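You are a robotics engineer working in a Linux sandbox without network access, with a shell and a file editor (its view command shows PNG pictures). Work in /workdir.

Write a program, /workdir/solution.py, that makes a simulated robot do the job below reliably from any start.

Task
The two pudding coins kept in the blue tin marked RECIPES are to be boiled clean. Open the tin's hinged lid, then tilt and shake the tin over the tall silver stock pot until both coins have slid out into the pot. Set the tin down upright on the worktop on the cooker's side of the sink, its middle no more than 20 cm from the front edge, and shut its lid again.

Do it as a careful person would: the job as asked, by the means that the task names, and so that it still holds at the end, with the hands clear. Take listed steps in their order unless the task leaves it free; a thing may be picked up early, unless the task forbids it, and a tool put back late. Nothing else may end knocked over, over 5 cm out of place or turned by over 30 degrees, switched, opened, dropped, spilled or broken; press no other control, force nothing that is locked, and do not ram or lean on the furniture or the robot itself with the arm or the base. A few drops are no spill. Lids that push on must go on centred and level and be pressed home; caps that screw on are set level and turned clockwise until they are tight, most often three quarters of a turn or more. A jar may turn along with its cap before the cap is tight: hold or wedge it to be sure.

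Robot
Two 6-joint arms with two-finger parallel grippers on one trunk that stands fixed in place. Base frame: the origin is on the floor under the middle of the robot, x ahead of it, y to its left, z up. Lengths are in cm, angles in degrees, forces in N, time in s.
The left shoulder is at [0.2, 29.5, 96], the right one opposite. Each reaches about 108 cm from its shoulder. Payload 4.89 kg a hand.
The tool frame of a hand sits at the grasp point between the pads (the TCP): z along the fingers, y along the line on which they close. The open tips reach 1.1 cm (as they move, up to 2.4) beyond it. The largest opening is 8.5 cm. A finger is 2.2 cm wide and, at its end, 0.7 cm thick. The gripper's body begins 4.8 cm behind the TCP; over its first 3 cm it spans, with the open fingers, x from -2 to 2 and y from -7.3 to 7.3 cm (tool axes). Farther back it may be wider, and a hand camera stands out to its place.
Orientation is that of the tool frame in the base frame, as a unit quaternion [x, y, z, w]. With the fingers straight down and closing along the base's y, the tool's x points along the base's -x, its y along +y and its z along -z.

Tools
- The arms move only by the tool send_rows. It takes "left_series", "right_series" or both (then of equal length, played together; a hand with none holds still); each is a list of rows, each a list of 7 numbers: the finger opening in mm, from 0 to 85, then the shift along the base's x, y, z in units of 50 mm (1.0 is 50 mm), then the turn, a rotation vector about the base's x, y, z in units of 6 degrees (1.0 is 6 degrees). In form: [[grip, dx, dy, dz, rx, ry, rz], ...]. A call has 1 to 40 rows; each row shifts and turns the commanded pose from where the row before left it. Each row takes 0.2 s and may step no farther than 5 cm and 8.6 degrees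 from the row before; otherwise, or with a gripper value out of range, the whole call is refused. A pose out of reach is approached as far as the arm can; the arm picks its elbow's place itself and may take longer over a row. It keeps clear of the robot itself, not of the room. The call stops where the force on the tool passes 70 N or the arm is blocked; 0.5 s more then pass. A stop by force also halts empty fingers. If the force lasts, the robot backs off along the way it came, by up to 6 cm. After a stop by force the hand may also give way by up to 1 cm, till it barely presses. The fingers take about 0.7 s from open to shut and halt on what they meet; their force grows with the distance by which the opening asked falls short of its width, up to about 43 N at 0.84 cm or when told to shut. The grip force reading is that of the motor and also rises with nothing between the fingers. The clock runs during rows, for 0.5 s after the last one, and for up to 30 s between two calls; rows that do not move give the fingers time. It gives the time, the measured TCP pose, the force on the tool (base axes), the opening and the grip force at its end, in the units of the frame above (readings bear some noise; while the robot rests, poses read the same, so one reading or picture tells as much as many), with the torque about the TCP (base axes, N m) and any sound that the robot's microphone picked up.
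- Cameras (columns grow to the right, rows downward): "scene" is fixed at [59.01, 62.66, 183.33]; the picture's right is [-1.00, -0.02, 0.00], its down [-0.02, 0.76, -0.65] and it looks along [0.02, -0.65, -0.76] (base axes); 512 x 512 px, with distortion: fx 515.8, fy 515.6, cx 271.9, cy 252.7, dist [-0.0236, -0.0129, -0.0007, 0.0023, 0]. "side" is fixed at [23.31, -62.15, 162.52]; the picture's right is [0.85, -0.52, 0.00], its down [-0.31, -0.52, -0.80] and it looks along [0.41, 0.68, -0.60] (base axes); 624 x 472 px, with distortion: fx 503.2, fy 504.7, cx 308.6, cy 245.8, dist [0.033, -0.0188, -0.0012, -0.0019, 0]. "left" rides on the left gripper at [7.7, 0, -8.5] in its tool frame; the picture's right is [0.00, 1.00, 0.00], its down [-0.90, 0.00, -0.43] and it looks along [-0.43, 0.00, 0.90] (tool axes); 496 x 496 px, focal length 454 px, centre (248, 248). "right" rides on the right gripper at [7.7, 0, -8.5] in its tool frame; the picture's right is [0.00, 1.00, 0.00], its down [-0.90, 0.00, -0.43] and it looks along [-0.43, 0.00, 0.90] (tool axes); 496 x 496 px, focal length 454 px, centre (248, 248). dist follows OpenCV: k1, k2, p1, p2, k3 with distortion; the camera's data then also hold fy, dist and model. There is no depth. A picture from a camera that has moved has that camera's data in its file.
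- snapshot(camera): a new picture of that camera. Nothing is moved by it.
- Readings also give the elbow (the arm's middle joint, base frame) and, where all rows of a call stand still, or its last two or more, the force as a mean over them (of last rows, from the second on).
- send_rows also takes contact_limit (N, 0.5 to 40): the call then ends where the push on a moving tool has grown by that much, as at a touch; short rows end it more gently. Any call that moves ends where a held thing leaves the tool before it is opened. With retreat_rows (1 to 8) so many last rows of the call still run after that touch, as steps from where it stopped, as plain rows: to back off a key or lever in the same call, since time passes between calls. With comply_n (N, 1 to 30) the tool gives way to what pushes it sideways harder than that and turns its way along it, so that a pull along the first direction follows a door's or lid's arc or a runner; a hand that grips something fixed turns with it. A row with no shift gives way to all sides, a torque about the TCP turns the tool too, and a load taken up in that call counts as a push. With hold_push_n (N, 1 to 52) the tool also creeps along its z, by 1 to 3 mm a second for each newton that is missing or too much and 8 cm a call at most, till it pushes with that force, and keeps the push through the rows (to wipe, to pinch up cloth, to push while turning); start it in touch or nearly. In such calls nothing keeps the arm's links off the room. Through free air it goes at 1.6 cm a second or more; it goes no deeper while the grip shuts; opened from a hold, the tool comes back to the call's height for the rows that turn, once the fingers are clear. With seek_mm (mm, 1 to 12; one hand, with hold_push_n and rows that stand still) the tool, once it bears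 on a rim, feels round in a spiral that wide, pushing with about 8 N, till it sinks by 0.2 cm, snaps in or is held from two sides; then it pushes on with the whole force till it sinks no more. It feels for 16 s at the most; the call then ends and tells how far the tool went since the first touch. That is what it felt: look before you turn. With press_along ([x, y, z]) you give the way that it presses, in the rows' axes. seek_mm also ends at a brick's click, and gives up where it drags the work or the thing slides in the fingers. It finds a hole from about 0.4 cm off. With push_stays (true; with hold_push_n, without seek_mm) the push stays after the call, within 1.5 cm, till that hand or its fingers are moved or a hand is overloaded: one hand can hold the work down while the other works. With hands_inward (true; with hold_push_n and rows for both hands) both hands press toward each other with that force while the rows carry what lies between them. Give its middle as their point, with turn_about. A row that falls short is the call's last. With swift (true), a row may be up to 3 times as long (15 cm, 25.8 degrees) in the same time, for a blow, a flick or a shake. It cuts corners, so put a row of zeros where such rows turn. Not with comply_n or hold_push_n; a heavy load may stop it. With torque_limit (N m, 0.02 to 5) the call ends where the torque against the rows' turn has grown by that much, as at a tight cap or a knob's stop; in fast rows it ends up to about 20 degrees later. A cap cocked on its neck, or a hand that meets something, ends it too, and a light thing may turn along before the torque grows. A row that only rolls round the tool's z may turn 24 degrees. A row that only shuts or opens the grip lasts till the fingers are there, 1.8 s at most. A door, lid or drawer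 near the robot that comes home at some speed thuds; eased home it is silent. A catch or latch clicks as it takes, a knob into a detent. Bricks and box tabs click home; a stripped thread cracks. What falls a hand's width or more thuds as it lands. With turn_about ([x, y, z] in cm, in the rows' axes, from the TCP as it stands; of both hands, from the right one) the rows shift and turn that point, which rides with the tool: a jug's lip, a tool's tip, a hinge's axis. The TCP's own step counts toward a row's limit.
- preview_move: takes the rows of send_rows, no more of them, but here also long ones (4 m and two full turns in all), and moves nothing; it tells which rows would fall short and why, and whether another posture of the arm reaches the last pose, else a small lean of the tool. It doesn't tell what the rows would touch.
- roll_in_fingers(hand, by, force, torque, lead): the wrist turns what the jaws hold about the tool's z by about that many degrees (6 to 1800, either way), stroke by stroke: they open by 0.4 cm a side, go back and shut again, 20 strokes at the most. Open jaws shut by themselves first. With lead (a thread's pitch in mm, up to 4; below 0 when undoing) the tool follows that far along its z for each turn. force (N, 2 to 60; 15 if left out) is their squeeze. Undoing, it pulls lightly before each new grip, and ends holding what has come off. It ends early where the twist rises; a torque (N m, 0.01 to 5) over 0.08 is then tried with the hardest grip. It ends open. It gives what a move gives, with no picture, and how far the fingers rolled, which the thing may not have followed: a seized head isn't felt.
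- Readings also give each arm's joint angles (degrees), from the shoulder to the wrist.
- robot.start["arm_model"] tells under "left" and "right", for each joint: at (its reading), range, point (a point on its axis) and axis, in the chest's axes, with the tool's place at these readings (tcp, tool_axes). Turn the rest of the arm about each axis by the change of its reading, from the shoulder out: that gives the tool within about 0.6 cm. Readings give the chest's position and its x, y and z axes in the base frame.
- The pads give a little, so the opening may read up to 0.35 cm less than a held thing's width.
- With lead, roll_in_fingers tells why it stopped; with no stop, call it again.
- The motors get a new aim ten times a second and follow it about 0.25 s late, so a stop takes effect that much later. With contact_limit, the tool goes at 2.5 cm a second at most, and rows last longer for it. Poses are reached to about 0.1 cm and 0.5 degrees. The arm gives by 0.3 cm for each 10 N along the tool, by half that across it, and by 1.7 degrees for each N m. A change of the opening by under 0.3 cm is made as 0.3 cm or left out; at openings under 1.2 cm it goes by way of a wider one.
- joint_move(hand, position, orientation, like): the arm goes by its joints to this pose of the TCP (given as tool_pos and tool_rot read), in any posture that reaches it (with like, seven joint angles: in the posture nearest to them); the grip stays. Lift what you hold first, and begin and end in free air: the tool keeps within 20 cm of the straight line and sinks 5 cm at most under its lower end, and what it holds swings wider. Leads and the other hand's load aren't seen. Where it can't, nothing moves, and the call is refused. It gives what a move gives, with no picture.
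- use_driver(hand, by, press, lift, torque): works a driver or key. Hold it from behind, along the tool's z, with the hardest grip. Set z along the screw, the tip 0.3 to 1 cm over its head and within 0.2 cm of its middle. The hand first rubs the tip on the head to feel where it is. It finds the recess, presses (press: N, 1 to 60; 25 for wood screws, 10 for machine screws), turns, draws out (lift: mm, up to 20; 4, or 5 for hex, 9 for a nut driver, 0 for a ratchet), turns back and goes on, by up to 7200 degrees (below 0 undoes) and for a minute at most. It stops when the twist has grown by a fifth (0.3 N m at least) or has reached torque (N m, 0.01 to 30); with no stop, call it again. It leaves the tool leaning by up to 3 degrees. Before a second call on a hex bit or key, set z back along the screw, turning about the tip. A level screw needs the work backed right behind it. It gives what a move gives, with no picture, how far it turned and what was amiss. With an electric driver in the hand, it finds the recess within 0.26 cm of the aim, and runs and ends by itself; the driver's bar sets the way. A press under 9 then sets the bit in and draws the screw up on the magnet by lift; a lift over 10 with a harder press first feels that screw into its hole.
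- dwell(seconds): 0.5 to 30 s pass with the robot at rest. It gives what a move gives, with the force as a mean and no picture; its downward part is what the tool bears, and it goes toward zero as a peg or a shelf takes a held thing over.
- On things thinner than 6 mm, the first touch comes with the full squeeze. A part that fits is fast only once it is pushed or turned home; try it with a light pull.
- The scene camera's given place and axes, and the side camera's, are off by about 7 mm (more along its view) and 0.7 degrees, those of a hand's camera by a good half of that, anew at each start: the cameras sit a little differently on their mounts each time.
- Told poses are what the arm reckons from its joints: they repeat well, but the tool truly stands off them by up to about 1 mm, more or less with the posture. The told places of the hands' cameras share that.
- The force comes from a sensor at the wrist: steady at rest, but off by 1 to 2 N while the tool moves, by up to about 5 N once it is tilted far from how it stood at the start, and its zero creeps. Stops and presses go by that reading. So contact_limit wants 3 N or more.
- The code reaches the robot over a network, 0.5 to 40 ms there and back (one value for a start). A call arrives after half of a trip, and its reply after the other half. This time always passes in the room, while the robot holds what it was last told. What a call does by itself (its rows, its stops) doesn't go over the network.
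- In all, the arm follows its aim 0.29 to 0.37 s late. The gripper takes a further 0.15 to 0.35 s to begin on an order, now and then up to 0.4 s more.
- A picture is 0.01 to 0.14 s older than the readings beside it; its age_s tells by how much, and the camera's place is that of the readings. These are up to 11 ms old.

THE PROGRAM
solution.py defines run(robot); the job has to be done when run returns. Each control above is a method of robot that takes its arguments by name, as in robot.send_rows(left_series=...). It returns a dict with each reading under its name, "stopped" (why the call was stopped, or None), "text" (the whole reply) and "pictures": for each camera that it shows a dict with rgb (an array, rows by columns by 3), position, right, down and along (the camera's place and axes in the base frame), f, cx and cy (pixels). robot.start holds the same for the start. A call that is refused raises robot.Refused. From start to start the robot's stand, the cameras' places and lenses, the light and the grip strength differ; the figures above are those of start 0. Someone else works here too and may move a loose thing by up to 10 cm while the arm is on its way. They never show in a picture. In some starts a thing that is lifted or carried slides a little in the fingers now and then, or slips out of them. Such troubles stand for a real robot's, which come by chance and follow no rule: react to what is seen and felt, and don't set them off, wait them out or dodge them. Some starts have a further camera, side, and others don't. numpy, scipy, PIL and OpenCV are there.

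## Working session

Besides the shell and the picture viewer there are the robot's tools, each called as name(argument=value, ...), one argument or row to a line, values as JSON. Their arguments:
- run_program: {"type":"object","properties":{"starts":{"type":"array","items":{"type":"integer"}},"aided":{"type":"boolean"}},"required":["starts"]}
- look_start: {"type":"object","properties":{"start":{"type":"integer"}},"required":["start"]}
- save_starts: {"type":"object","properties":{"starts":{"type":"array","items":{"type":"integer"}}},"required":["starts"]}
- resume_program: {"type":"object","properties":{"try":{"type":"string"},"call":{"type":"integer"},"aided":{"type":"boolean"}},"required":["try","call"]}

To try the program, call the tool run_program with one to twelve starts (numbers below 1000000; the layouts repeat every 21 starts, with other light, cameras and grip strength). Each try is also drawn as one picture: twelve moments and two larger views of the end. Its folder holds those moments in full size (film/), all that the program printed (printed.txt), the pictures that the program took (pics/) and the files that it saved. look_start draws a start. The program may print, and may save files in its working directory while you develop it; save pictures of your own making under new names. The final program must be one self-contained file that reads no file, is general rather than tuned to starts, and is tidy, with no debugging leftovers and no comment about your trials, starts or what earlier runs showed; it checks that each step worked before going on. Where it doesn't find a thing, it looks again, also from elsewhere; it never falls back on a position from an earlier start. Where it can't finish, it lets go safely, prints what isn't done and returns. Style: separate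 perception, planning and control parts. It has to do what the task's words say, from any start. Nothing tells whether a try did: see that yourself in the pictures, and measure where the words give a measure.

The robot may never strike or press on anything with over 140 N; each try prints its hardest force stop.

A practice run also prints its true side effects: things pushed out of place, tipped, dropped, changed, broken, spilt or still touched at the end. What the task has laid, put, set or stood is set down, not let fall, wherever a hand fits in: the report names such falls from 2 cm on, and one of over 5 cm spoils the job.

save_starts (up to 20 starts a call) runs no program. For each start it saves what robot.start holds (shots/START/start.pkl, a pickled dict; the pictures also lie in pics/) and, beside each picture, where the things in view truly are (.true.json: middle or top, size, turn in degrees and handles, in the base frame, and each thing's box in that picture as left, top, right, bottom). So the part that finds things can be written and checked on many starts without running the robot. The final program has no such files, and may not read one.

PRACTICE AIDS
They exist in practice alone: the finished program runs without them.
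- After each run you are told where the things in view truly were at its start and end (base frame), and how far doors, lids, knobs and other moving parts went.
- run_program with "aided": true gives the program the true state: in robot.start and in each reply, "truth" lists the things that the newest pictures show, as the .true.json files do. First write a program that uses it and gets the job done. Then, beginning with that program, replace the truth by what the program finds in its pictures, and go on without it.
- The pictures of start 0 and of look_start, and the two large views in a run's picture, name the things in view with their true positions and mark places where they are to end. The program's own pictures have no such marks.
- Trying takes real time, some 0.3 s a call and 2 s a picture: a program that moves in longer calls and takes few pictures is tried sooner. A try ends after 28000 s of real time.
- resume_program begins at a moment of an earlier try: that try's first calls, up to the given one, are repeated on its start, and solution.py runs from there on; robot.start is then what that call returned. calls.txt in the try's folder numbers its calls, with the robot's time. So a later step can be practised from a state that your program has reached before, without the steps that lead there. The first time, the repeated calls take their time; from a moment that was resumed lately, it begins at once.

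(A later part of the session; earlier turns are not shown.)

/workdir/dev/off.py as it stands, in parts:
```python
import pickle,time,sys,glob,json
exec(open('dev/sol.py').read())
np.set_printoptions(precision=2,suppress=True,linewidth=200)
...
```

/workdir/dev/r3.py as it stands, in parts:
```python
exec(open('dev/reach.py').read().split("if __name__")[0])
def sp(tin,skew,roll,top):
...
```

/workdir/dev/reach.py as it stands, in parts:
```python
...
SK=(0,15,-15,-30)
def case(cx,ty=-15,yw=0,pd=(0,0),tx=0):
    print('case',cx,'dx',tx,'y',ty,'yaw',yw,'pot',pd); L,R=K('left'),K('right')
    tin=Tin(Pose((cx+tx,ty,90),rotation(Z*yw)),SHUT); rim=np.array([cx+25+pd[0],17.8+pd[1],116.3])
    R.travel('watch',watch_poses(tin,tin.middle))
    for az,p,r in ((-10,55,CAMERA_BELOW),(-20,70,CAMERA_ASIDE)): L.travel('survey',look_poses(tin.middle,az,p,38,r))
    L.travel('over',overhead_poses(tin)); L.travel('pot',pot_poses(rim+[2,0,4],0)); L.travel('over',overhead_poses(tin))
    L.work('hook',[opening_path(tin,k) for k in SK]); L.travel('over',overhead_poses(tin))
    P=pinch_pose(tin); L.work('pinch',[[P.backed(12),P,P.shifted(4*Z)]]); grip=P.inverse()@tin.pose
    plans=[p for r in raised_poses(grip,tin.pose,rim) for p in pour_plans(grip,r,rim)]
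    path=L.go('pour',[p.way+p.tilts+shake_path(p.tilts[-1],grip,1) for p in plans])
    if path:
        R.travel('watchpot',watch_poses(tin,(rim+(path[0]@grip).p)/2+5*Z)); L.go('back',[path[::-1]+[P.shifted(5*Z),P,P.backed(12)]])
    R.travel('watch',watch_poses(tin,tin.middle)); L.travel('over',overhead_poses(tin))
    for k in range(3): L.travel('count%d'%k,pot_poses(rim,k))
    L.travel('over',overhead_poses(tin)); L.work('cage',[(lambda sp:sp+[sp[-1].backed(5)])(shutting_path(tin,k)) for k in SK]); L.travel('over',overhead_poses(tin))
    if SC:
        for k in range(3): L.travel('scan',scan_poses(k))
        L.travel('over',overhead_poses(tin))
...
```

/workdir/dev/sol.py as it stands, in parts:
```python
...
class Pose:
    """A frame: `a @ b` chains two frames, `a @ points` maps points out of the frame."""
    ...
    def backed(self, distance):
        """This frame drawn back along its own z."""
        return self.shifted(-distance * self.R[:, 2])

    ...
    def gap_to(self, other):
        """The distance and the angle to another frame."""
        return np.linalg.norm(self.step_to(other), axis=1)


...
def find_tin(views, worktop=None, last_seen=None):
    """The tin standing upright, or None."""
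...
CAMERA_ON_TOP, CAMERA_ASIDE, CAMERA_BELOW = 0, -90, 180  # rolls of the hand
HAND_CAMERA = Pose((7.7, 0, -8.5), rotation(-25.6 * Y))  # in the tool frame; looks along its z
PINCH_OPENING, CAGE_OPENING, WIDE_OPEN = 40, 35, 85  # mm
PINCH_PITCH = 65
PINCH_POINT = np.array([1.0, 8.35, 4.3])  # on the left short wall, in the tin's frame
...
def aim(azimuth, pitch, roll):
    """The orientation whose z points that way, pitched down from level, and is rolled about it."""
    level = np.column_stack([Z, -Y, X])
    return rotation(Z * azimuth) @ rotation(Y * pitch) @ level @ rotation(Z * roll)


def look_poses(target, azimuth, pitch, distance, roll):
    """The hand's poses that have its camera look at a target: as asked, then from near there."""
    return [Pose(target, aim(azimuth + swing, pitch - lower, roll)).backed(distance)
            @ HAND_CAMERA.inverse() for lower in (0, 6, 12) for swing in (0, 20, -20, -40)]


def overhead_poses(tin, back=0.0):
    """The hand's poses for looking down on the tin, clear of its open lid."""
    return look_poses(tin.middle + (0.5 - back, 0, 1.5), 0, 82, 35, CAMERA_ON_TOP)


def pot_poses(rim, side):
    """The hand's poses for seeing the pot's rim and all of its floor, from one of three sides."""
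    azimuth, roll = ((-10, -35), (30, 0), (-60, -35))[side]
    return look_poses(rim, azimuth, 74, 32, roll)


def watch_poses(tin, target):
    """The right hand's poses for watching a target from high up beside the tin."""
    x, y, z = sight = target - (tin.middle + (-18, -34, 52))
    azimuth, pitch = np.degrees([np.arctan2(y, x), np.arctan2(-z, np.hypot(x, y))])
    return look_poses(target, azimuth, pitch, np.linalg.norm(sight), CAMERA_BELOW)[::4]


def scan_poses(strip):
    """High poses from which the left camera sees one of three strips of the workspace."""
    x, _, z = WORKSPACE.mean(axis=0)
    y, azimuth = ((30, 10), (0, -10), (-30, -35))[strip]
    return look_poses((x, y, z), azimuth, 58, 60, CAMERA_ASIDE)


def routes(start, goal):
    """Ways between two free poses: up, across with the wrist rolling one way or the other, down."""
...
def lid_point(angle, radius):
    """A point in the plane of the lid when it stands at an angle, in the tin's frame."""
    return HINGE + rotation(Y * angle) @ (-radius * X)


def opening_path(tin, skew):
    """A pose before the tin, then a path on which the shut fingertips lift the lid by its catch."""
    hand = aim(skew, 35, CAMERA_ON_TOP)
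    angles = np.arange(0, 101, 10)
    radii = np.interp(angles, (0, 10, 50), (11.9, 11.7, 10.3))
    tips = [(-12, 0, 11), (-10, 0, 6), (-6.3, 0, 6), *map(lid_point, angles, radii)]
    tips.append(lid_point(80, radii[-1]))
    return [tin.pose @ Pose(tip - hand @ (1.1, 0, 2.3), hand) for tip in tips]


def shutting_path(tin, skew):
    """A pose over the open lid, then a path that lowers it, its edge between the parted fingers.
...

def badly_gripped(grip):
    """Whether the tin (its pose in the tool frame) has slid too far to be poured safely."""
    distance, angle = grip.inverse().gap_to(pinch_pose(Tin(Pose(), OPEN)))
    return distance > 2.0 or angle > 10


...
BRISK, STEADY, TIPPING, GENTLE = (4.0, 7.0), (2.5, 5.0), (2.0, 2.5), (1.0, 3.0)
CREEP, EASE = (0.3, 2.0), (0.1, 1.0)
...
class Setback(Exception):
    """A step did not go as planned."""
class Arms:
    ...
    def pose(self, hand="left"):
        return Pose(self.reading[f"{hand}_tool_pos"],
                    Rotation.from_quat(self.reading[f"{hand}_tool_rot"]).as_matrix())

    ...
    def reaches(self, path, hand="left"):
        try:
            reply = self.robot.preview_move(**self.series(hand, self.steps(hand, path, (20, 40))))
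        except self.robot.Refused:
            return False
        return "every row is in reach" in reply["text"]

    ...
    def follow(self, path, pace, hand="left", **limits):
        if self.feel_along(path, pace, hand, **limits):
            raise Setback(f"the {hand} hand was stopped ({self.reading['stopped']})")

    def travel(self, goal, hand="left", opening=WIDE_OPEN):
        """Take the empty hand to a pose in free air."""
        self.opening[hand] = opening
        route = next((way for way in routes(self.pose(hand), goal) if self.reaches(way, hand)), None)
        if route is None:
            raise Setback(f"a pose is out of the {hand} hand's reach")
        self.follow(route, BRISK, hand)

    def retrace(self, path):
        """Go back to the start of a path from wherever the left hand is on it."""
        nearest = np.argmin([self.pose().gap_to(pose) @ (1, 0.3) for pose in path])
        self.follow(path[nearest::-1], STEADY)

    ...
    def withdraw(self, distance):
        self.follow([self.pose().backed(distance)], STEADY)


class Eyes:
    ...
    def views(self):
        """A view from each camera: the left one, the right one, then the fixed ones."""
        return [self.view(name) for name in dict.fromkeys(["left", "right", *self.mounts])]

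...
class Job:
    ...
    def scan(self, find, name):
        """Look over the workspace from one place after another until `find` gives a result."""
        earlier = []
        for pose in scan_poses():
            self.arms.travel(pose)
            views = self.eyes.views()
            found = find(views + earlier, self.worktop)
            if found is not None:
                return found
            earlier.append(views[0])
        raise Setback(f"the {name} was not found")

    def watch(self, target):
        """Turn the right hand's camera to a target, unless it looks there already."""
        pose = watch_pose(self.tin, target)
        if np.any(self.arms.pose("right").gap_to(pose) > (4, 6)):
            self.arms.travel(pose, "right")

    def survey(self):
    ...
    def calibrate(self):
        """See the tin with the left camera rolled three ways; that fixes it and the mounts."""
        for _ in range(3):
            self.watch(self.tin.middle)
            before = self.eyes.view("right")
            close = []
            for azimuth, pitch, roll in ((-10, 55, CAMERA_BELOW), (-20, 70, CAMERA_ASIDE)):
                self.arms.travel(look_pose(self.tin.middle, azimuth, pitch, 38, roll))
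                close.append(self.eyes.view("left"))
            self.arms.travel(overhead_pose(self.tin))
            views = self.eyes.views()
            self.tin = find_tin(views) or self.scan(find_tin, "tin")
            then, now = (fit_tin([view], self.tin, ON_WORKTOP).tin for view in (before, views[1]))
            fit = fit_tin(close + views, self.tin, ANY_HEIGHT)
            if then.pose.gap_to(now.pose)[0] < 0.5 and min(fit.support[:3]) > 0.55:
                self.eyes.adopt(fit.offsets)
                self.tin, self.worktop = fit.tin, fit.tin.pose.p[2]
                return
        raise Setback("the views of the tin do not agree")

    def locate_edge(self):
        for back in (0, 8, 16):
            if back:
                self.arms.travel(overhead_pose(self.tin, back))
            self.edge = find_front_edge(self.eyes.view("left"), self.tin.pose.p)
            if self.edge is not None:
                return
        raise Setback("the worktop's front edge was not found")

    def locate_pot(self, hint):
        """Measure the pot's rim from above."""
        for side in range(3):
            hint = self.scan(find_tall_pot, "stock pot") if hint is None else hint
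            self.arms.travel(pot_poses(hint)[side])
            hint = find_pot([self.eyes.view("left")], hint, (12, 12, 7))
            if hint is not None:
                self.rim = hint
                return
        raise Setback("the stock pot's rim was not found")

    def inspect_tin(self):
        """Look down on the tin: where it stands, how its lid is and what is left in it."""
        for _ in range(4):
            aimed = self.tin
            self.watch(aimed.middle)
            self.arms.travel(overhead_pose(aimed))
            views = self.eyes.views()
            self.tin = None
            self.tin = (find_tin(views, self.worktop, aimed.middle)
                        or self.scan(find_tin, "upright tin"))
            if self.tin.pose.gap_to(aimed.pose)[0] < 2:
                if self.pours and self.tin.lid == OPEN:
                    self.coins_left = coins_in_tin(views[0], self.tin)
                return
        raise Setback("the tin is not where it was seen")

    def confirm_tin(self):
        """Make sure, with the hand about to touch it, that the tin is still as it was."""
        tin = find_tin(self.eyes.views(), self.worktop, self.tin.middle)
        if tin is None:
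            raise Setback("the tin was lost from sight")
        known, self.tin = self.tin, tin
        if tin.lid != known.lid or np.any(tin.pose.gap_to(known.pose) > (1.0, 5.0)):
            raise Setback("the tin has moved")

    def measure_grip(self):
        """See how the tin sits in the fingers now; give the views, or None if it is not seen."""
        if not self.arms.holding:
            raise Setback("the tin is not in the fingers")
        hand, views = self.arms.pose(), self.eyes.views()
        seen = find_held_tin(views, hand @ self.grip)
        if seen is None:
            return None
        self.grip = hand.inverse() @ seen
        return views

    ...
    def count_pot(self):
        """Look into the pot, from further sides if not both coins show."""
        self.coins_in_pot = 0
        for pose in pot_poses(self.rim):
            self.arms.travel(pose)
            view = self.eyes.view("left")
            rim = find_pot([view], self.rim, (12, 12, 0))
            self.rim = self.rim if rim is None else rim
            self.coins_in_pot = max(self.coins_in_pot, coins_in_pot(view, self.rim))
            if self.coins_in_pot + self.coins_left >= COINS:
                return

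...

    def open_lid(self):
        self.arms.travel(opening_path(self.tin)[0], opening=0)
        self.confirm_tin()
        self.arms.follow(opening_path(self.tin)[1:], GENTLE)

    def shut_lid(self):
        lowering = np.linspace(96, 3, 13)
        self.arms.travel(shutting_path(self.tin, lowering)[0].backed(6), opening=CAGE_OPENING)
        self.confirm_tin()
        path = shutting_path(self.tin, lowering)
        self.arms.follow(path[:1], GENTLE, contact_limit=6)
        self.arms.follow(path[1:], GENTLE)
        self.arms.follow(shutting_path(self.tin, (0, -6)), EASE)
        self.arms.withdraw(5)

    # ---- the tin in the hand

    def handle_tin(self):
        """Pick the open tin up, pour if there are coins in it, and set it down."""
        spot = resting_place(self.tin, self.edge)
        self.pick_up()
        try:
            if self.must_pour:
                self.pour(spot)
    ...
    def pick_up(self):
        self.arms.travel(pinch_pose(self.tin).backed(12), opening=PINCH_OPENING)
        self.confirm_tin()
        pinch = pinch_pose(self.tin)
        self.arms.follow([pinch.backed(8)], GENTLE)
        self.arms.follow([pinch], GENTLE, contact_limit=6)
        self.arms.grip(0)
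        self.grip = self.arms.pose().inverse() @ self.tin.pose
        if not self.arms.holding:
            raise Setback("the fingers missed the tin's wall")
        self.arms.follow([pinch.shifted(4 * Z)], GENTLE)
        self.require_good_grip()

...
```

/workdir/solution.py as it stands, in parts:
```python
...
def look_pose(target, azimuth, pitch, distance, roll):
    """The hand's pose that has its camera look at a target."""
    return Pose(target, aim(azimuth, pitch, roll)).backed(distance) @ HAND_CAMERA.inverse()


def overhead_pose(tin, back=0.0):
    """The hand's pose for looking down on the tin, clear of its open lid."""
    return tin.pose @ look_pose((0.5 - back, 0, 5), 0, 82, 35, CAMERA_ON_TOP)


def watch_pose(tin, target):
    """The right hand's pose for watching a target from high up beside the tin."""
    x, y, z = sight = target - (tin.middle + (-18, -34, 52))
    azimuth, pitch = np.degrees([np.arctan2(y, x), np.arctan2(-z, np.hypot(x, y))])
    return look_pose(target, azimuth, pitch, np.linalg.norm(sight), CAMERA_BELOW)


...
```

```bash
cd /workdir; python - <<'EOF'
s=open('dev/sol.py').read()
def rep(a,b,n=1):
    global s
    assert s.count(a)==n,(a,s.count(a)); s=s.replace(a,b)
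old=s[s.index("def opening_path("):s.index("def badly_gripped(")]
new='''def opening_paths(tin):
    """Paths from before the tin on which the shut fingertips lift the lid by its catch."""
    angles = np.arange(0, 101, 10)
    radii = np.interp(angles, (0, 10, 50), (11.9, 11.7, 10.3))
    tips = [(-12, 0, 11), (-10, 0, 6), (-6.3, 0, 6), *map(lid_point, angles, radii)]
    tips.append(lid_point(80, radii[-1]))
    hands = [aim(skew, 35, CAMERA_ON_TOP) for skew in (0, 15, -15, 30)]
    return [[tin.pose @ Pose(tip - hand @ (1.1, 0, 2.3), hand) for tip in tips] for hand in hands]


def shutting_paths(tin):
    """Paths from over the open lid that take its edge between the parted fingers and lower it.

    The last two poses of each ease the lid home and leave it.
    """
    paths = []
    for skew, pitch, depth in ((0, 70, 9.5), (-15, 70, 9.5), (0, 60, 8.8), (-15, 60, 8.8),
                               (-30, 60, 8.8)):
        path = []
        for angle in (*np.linspace(98, 3, 13), 0, -6):
            hand = aim(skew, np.interp(angle, (0, 98), (28, pitch)), CAMERA_ASIDE)
            tip = lid_point(angle, np.interp(angle, (0, 20, 65), (12.1, 11.6, depth)))
            path.append(tin.pose @ Pose(tip - hand @ (0, -CAGE_OPENING / 20, 2.0), hand))
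        paths.append([path[0].backed(7)] + path)
    return paths


def pinch_pose(tin):
    """The hand's pose with the tin's left wall between the fingers."""
    return tin.pose @ Pose(PINCH_POINT, aim(0, PINCH_PITCH, CAMERA_BELOW))


def pinching_paths(tin):
    """The path from over the open tin down to its left wall."""
    return [[pinch_pose(tin).backed(distance) for distance in (12, 8, 0)]]


'''
s=s.replace(old,new)
rep("PINCH_OPENING, CAGE_OPENING, WIDE_OPEN = 40, 35, 85","PINCH_OPENING, CAGE_OPENING, WIDE_OPEN = 40, 45, 85")
old=s[s.index("    def travel(self"):s.index("    def retrace(")]
new='''    def approach(self, paths, hand="left", opening=WIDE_OPEN):
        """Take the empty hand to the start of the first path in its reach; give that path's index."""
        for index, path in enumerate(paths):
            for route in routes(self.pose(hand), path[0]):
                if self.reaches(route + path[1:], hand):
                    self.opening[hand] = opening
                    self.follow(route, BRISK, hand)
                    return index
        raise Setback(f"a pose is out of the {hand} hand's reach")

    def travel(self, goals, hand="left"):
        """Take the empty hand to the first of some poses that is in its reach."""
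        self.approach([[goal] for goal in goals], hand)

'''
s=s.replace(old,new)
rep('''        for pose in scan_poses():
            self.arms.travel(pose)
''','''        for strip in range(3):
            self.arms.travel(scan_poses(strip))
''')
rep('''        pose = watch_pose(self.tin, target)
        if np.any(self.arms.pose("right").gap_to(pose) > (4, 6)):
            self.arms.travel(pose, "right")
''','''        poses = watch_poses(self.tin, target)
        if np.any(self.arms.pose("right").gap_to(poses[0]) > (4, 6)):
            self.arms.travel(poses, "right")
''')
rep("self.arms.travel(look_pose(self.tin.middle","self.arms.travel(look_poses(self.tin.middle")
rep("overhead_pose(self.tin)","overhead_poses(self.tin)")
rep("overhead_pose(self.tin, back)","overhead_poses(self.tin, back)")
rep("overhead_pose(aimed)","overhead_poses(aimed)")
rep("pot_poses(hint)[side]","pot_poses(hint, side)")
rep('''        for pose in pot_poses(self.rim):
            self.arms.travel(pose)
''','''        for side in range(3):
            self.arms.travel(pot_poses(self.rim, side))
''')
old=s[s.index("    def confirm_tin("):s.index("    def measure_grip(")]
new='''    def approach_tin(self, plan, opening):
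        """Go to the start of a planned path and see that the tin is still there; give the rest."""
        choice = self.arms.approach(plan(self.tin), opening=opening)
        tin = find_tin(self.eyes.views(), self.worktop, self.tin.middle)
        if tin is None:
            raise Setback("the tin was lost from sight")
        known, self.tin = self.tin, tin
        if tin.lid != known.lid or np.any(tin.pose.gap_to(known.pose) > (1.0, 5.0)):
            raise Setback("the tin has moved")
        return plan(tin)[choice][1:]

'''
s=s.replace(old,new)
old=s[s.index("    def open_lid("):s.index("    # ---- the tin in the hand")]
new='''    def open_lid(self):
        self.arms.follow(self.approach_tin(opening_paths, 0), GENTLE)

    def shut_lid(self):
        path = self.approach_tin(shutting_paths, CAGE_OPENING)
        self.arms.follow(path[:1], GENTLE, contact_limit=6)
        self.arms.follow(path[1:-2], GENTLE)
        self.arms.follow(path[-2:], EASE)
        self.arms.withdraw(5)

'''
s=s.replace(old,new)
rep('''        self.arms.travel(pinch_pose(self.tin).backed(12), opening=PINCH_OPENING)
        self.confirm_tin()
        pinch = pinch_pose(self.tin)
        self.arms.follow([pinch.backed(8)], GENTLE)
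''','''        above, pinch = self.approach_tin(pinching_paths, PINCH_OPENING)
        self.arms.follow([above], GENTLE)
''')
open('dev/sol.py','w').write(s)

s=open('dev/debug.py').read()
s=s.replace("confirm_tin","approach_tin")
open('dev/debug.py','w').write(s)
s=open('dev/reach.py').read()
s=s.replace("[opening_path(tin,k) for k in SK]","opening_paths(tin)").replace("[(lambda sp:sp+[sp[-1].backed(5)])(shutting_path(tin,k)) for k in SK]","[sp+[sp[-1].backed(5)] for sp in shutting_paths(tin)]")
open('dev/reach.py','w').write(s)
EOF
python dev/reach.py | grep -B3 -E "FAIL|cage"; cat dev/sol.py dev/debug.py > solution.py
```

```text
case 51 dx 0 y -15 yaw 0 pot (0, 0)
case 61 dx 0 y -25 yaw 0 pot (0, 0)
  survey    l cand (2, 0) tcp [ 52. -22. 119.] margin [117.  73.  31. 145.  51.  99.] q5 96.0 119.0   <
  cage      l cand (2, 2) tcp [ 50. -25. 102.] margin [109.  56.  18. 105.  30.  42.] q5 110.0 140.0   <
case 61 dx 0 y -25 yaw 25 pot (0, 0)
  survey    l cand (2, 0) tcp [ 52. -22. 119.] margin [117.  73.  31. 145.  51.  99.] q5 96.0 119.0   <
  cage      l cand (3, 0) tcp [ 50. -29. 102.] margin [107.  55.   5. 124.  23.  42.] q5 114.0 147.0   <
--
  survey    l cand (2, 0) tcp [ 52. -22. 119.] margin [117.  73.  31. 145.  51.  99.] q5 96.0 119.0   <
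  hook      l cand (0, 0) tcp [ 62. -26. 108.] margin [118.  68.  41.  85.  54.   7.] q5 106.0 116.0   <
  over      l cand (0, 0) tcp [ 55. -25. 119.] margin [118.  73.  41. 114.  54.   8.] q5 107.0 116.0   <
  cage      l cand (2, 0) tcp [ 51. -20. 102.] margin [118.  59.  22.  80.  54.  42.] q5 99.0 116.0   <
--
case 61 dx 6 y -23 yaw 0 pot (0, 0)
  survey    l cand (2, 0) tcp [ 58. -20. 119.] margin [121.  69.  24. 142.  52.  94.] q5 95.0 118.0   <
  pour      l cand (4, 0) tcp [ 80.  17. 143.] margin [133.  73.  33.  53.  66.  43.] q5 68.0 104.0   <
  cage      l cand (3, 0) tcp [ 56. -22. 102.] margin [118.  54.   8.  89.  48.  37.] q5 101.0 122.0   <
```

run_program(
  starts=[0],
  aided=true,
)

```text
start 0: the program ran to its end; ended at 156 s after 125 calls; force stops 0; side effects: none; picture: runs/011_start0/film.png
truly, at the start (base frame, cm): recipes tin lid middle [60.8, -15.0, 97.8], turned to -0.0 degrees (shut 0.0, open 105.0); recipes tin middle [61.0, -15.0, 93.7], turned -90.0 degrees; stock pot middle [86.0, 17.8, 104.7], turned -46.0 degrees; sink bench top [61.0, -7.0, 90.0], turned -90.0 degrees
truly, at the end (base frame, cm): recipes tin lid middle [60.9, -14.7, 97.8], turned to -0.0 degrees (shut 0.0, open 105.0); recipes tin middle [61.1, -14.7, 93.7], turned -89.0 degrees; stock pot middle [86.0, 17.8, 104.7], turned -46.0 degrees; sink bench top [61.0, -7.0, 90.0], turned -90.0 degrees; steel pan middle [84.5, -11.3, 95.6], turned -90.0 degrees; dinner plate middle [84.3, -11.6, 91.2], turned -90.0 degrees; spoon middle [77.8, -30.0, 90.4], turned -28.0 degrees
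truly, parts that move: recipes tin lid turns from 0 (shut) to 105 (open) degrees: -0 at the start, -0 to 105 on the way, -0 at the end; back right ring dial turns from 0 (shut) to 210 (open) degrees: 0 at the start, 0 to 0 on the way, 0 at the end
Done.
```

```bash
cd /workdir; cat runs/011_start0/log.txt | cut -c1-220; ls runs/011_start0
```

```text
     support [0.98 0.93 0.84 0.99]
> calibrate
  #2 t 4.1 r 15 [47.96, -41.38, 139.49] F [0.7, -0.3, 0.1] op 8.52 q [-24, -4, 0, 55, 52, 79, -86] 
  #5 t 7.4 l 13 [49.06, -13.19, 118.36] F [0.2, -0.1, 0.5] op 8.52 q [43, 24, 0, 57, 89, 95, 32] 
  #8 t 12.0 l 19 [51.76, -15.43, 119.7] F [-1.6, -0.6, 1.4] op 8.52 q [51, 35, 0, 43, 80, 122, -55] 
  #11 t 15.7 l 15 [55.49, -15.42, 119.17] F [-0.5, -1.0, 0.7] op 8.52 q [46, 25, 0, 64, 114, 114, -139] 
     support [0.98 0.94 1.   0.98]
     support [0.95]
     support [0.94]
     support [0.91 0.86 0.98 0.94 1.   0.99]
   tin [ 60.87 -14.96  94.21] yaw 0.1 0.0 coins 2 err [-0.13  0.04  0.51] yaw 0.0
> locate_edge
   edge 11.000003621593258 [1. 0. 0.]
> locate_pot
  #18 t 21.4 l 17 [77.68, 17.81, 136.32] F [-1.0, -0.6, 0.9] op 8.52 q [14, 24, 0, 45, 105, 106, -144] 
   rim [ 85.9   17.8  116.46] None
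> inspect_tin
  #21 t 25.6 l 17 [54.76, -14.98, 119.03] F [-0.5, -0.9, 1.0] op 8.52 q [47, 24, 0, 66, 114, 114, -138] 
     support [0.98 0.98 0.99 0.99]
   tin [ 60.92 -14.93  94.2 ] yaw 0.1 0.0 coins 2 err [-0.08  0.07  0.5 ] yaw 0.0
> open_lid
> approach_tin
  #27 t 30.1 l 11 [46.39, -14.91, 101.87] F [-1.9, -1.1, 0.4] op 0.0 q [57, 28, 0, 100, 165, 133, -138] 
     support [0.89 0.96 1.   1.  ]
   tin [ 60.96 -14.91  94.17] yaw 0.3 0.0 coins 2 err [-0.04  0.09  0.47] yaw 0.0
  #32 t 38.8 l 37 [62.32, -14.96, 108.72] F [-1.7, -0.6, 0.2] op 0.0 q [46, 34, 0, 80, 159, 126, -149] 
> inspect_tin
  #34 t 41.2 l 9 [54.84, -14.94, 118.96] F [-0.2, -0.8, 0.4] op 8.52 q [46, 24, 0, 65, 114, 113, -138] 
     support [1.   0.93 0.95 0.94]
   tin [ 60.96 -14.92  94.21] yaw 0.3 105.0 coins 2 err [-0.04  0.08  0.51] yaw 0.0
> pick_up
> approach_tin
  #40 t 50.1 l 34 [56.83, -6.57, 105.67] F [-0.7, -0.4, 0.3] op 4.01 q [38, 21, 0, 86, 128, 105, 35] 
     support [0.62 0.92 0.79 0.96]
   tin [ 60.97 -15.04  94.18] yaw 0.3 105.0 coins 2 err [-0.03 -0.04  0.48] yaw 0.0
  #45 t 52.5 l 5 [58.52, -6.64, 101.95] F [-0.9, -1.1, 0.7] op 4.01 q [37, 24, 0, 88, 132, 105, 34] 
  #46 t 56.5 l 9 [62.02, -6.72, 94.73] F [-0.5, 0.0, 0.6] op 4.01 q [35, 31, 0, 88, 140, 104, 33] 
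  #47 t 58.6 l 4 [62.02, -6.73, 94.74] F [-0.9, -0.5, 0.4] op 0.29 q [35, 31, 0, 88, 140, 104, 33] 
  #48 t 60.2 l 5 [61.93, -6.65, 98.72] F [0.0, -0.6, -2.7] op 0.29 q [35, 29, 0, 86, 135, 104, 33] 
> measure_grip
     support [0.42 0.88 0.71 0.89]
     support [0.42 0.88 0.72 0.89]
   seen [ 60.85 -15.2   97.96] slide [0.21 0.19 0.12] [0.3  0.56] err [-0.15 -0.2   0.26]
> pour
  #54 t 63.9 l 12 [62.44, -6.44, 124.79] F [0.0, -0.8, -2.4] op 0.29 q [34, 28, 0, 46, 90, 101, 32] 
  #56 t 66.8 r 11 [48.84, -39.25, 145.21] F [2.4, 0.3, 0.7] op 8.52 q [-40, -8, 0, 56, 40, 47, -102] 
> measure_grip
     support [0.38 0.85 0.55 0.47]
     support [0.38 0.84 0.56 0.47]
   seen [ 61.22 -15.01 123.61] slide [0.08 0.22 0.72] [0.76 0.56] err [-0.18 -0.11  0.31]
  #62 t 74.7 l 33 [91.68, 11.14, 136.05] F [-1.3, -0.8, -3.8] op 0.31 q [7, 36, 0, 45, 145, 74, -132] 
> measure_grip
     support [0.42 0.77 0.53 0.01]
     support [0.05 0.76 0.18 0.02]
   seen [ 93.82  17.1  129.81] slide [0.06 0.13 1.91] [1.92 3.35] err [-0.08  0.2   0.11]
> track_pot
   rim [ 85.9   17.8  116.46] None
  #68 t 76.4 l 2 [90.3, 11.54, 136.47] F [-1.2, -0.6, -3.1] op 0.31 q [7, 33, 0, 48, 146, 74, -132] 
> tip_out
  #69 t 78.9 l 9 [85.65, 13.73, 140.23] F [-2.9, -0.6, -4.7] op 0.31 q [5, 26, 0, 66, 177, 70, -126] 
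  #70 t 81.0 l 7 [85.72, 13.64, 140.35] F [-2.6, -0.7, -3.6] op 0.31 q [5, 27, 0, 66, 177, 70, -126] 
  #71 t 84.2 l 13 [78.39, 17.08, 142.6] F [-4.2, 0.3, -4.7] op 0.29 q [2, 28, 0, 77, 222, 70, -114]  heard: thud, thud
  #72 t 86.3 l 7 [78.42, 17.14, 142.58] F [-4.8, -0.1, -5.1] op 0.29 q [2, 28, 0, 77, 222, 70, -114] 
  #73 t 95.0 l 40 [66.02, -4.17, 128.42] F [-0.6, -0.6, -1.7] op 0.29 q [31, 28, 0, 42, 93, 102, 10] 
  #74 t 96.7 l 5 [62.52, -6.4, 124.8] F [-0.3, -0.5, -1.7] op 0.29 q [34, 28, 0, 46, 91, 101, 32] 
> set_down
> measure_grip
     support [0.48 0.85 0.49 0.53]
     support [0.48 0.86 0.48 0.54]
   seen [ 62.01 -14.87 121.82] slide [-0.6   0.13  2.43] [2.5  3.23] err [-0.09 -0.07  0.42]
  #79 t 100.0 l 10 [61.31, -6.42, 102.18] F [-0.2, -0.7, -1.2] op 0.29 q [35, 26, 0, 82, 127, 102, 33] 
  #81 t 102.8 r 11 [47.21, -40.94, 139.29] F [0.8, 0.1, 0.7] op 8.52 q [-24, -5, 0, 56, 52, 79, -87] 
> measure_grip
     support [0.53 0.87 0.66 0.86]
     support [0.28 0.89 0.67 0.87]
   seen [ 60.89 -15.    99.27] slide [-0.52  0.26  2.38] [2.45 3.5 ] err [-0.11 -0.2   0.47]
  #86 t 105.3 l 4 [61.38, -6.35, 99.65] F [-0.2, -0.5, -1.5] op 0.29 q [34, 28, 0, 84, 130, 102, 33] 
> let_go
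  #87 t 108.1 l 15 [61.37, -6.31, 97.13] F [-0.2, -0.6, -1.6] op 0.29 q [34, 29, 0, 86, 133, 102, 33] stopped in row 11 (left hand): the force on the tool changed by as much as was asked; the commanded pose now lies on t
> measure_grip
     support [0.53 0.87 0.7  0.89]
     support [0.32 0.88 0.7  0.89]
   seen [ 61.02 -14.93  94.1 ] slide [-0.59  0.26  2.5 ] [2.58 3.28] err [-0.08 -0.23  0.3 ]
  #92 t 110.7 l 4 [61.38, -6.32, 97.15] F [-0.6, -0.5, 0.5] op 4.01 q [34, 29, 0, 86, 133, 102, 33] 
  #93 t 112.6 l 6 [57.01, -6.27, 108.31] F [-0.9, -0.8, 0.1] op 4.01 q [37, 20, 0, 82, 119, 102, 36] 
> inspect_tin
  preview: left hand would fall short: row 8, 9, 10 (row 8: joint 6 at its end (1 is at the shoulder); short by 1.2 cm and 22.0 degrees; another posture of the arm reaches the last pose)
  #96 t 119.9 l 33 [54.75, -14.94, 119.08] F [-0.7, -0.6, 0.6] op 8.52 q [47, 24, 0, 65, 114, 114, -138] 
     support [1.   0.91 0.91 0.9 ]
   tin [ 61.09 -14.61  94.21] yaw 0.9 105.0 coins 0 err [-0.01  0.09  0.51] yaw 1.0
> count_pot
  #102 t 124.6 l 17 [77.35, 17.47, 135.91] F [-1.5, -0.7, 0.9] op 8.52 q [14, 23, 0, 47, 106, 107, -145] 
   rim [ 85.8   17.7  116.46] 2
> inspect_tin
  #105 t 128.7 l 17 [54.99, -14.63, 118.94] F [-1.1, -1.1, 1.1] op 8.52 q [46, 24, 0, 66, 115, 114, -139] 
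     support [1.   0.93 0.91 0.9 ]
   tin [ 61.1  -14.63  94.21] yaw 0.9 105.0 coins 0 err [0.   0.07 0.51] yaw 1.0
> shut_lid
> approach_tin
  #111 t 134.4 l 19 [67.16, -14.41, 116.85] F [-0.7, 0.1, 0.7] op 4.51 q [37, 42, 0, 34, 92, 102, -54] 
     support [0.98 0.91 0.9  0.9 ]
   tin [ 60.94 -14.6   94.2 ] yaw 0.8 105.0 coins 0 err [-0.16  0.1   0.5 ] yaw 1.0
  #116 t 138.7 l 8 [69.41, -14.48, 110.21] F [-0.5, -0.7, 0.3] op 4.51 q [36, 43, 0, 42, 101, 102, -55] 
  #117 t 144.4 l 25 [53.93, -14.65, 101.64] F [-2.2, -1.0, -0.1] op 4.51 q [52, 35, 0, 94, 176, 134, -57] 
  #118 t 149.0 l 20 [53.98, -14.78, 99.78] F [-2.1, -1.0, 0.2] op 4.51 q [53, 37, 0, 95, 180, 135, -58] 
  #119 t 150.3 l 3 [49.53, -14.87, 102.19] F [-2.0, -0.8, -0.2] op 4.51 q [56, 33, 0, 98, 176, 138, -54] 
> inspect_tin
  #121 t 155.6 l 23 [54.88, -14.54, 119.0] F [-1.5, -0.3, 0.2] op 8.52 q [46, 24, 0, 66, 114, 113, -139] 
     support [0.98 0.96 1.   0.99]
   tin [ 61.07 -14.66  94.21] yaw 0.7 0.0 coins 0 err [-0.03  0.04  0.51] yaw 1.0
PRINT Done.
calls.txt
film
film.png
log.txt
pics
printed.txt
solution.py
```

View /workdir/runs/011_start0/film.png

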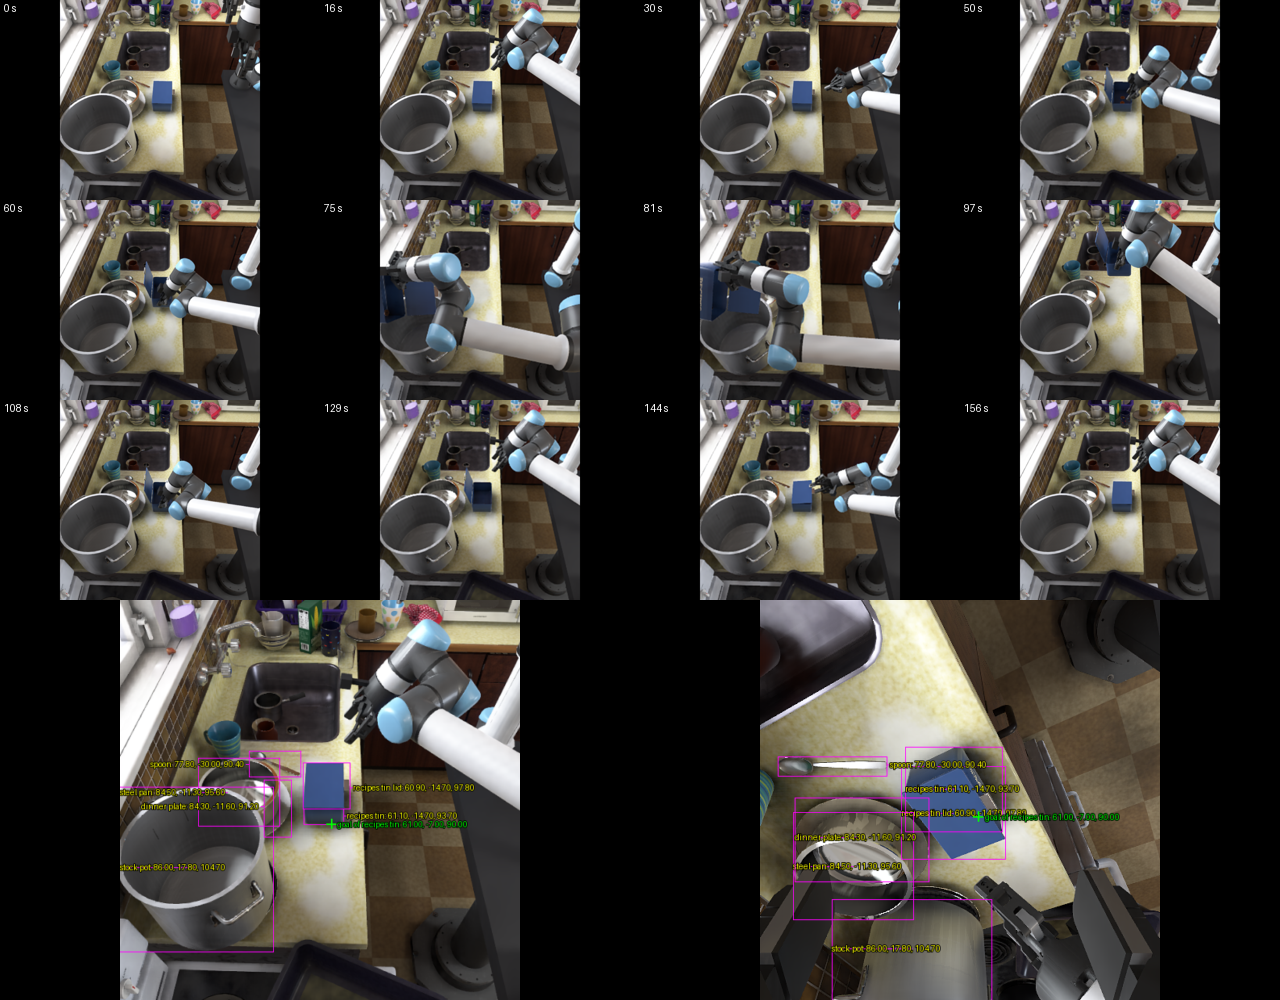

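```bash
cd /workdir; sed -i 's/tips = \[(-12, 0, 11), (-10, 0, 6), (-6.3, 0, 6), /tips = [(-12, 0, 11), (-10, 0, 5), (-6.3, 0, 5), /' dev/sol.py; grep -n "tips = " dev/sol.py; cat dev/sol.py dev/debug.py > solution.py; ls runs/011_start0/pics | head -8
```

```text
507:    tips = [(-12, 0, 11), (-10, 0, 5), (-6.3, 0, 5), *map(lid_point, angles, radii)]
000_left.json
000_left.png
000_right.json
000_right.png
000_scene.json
000_scene.png
000_side.json
000_side.png
```

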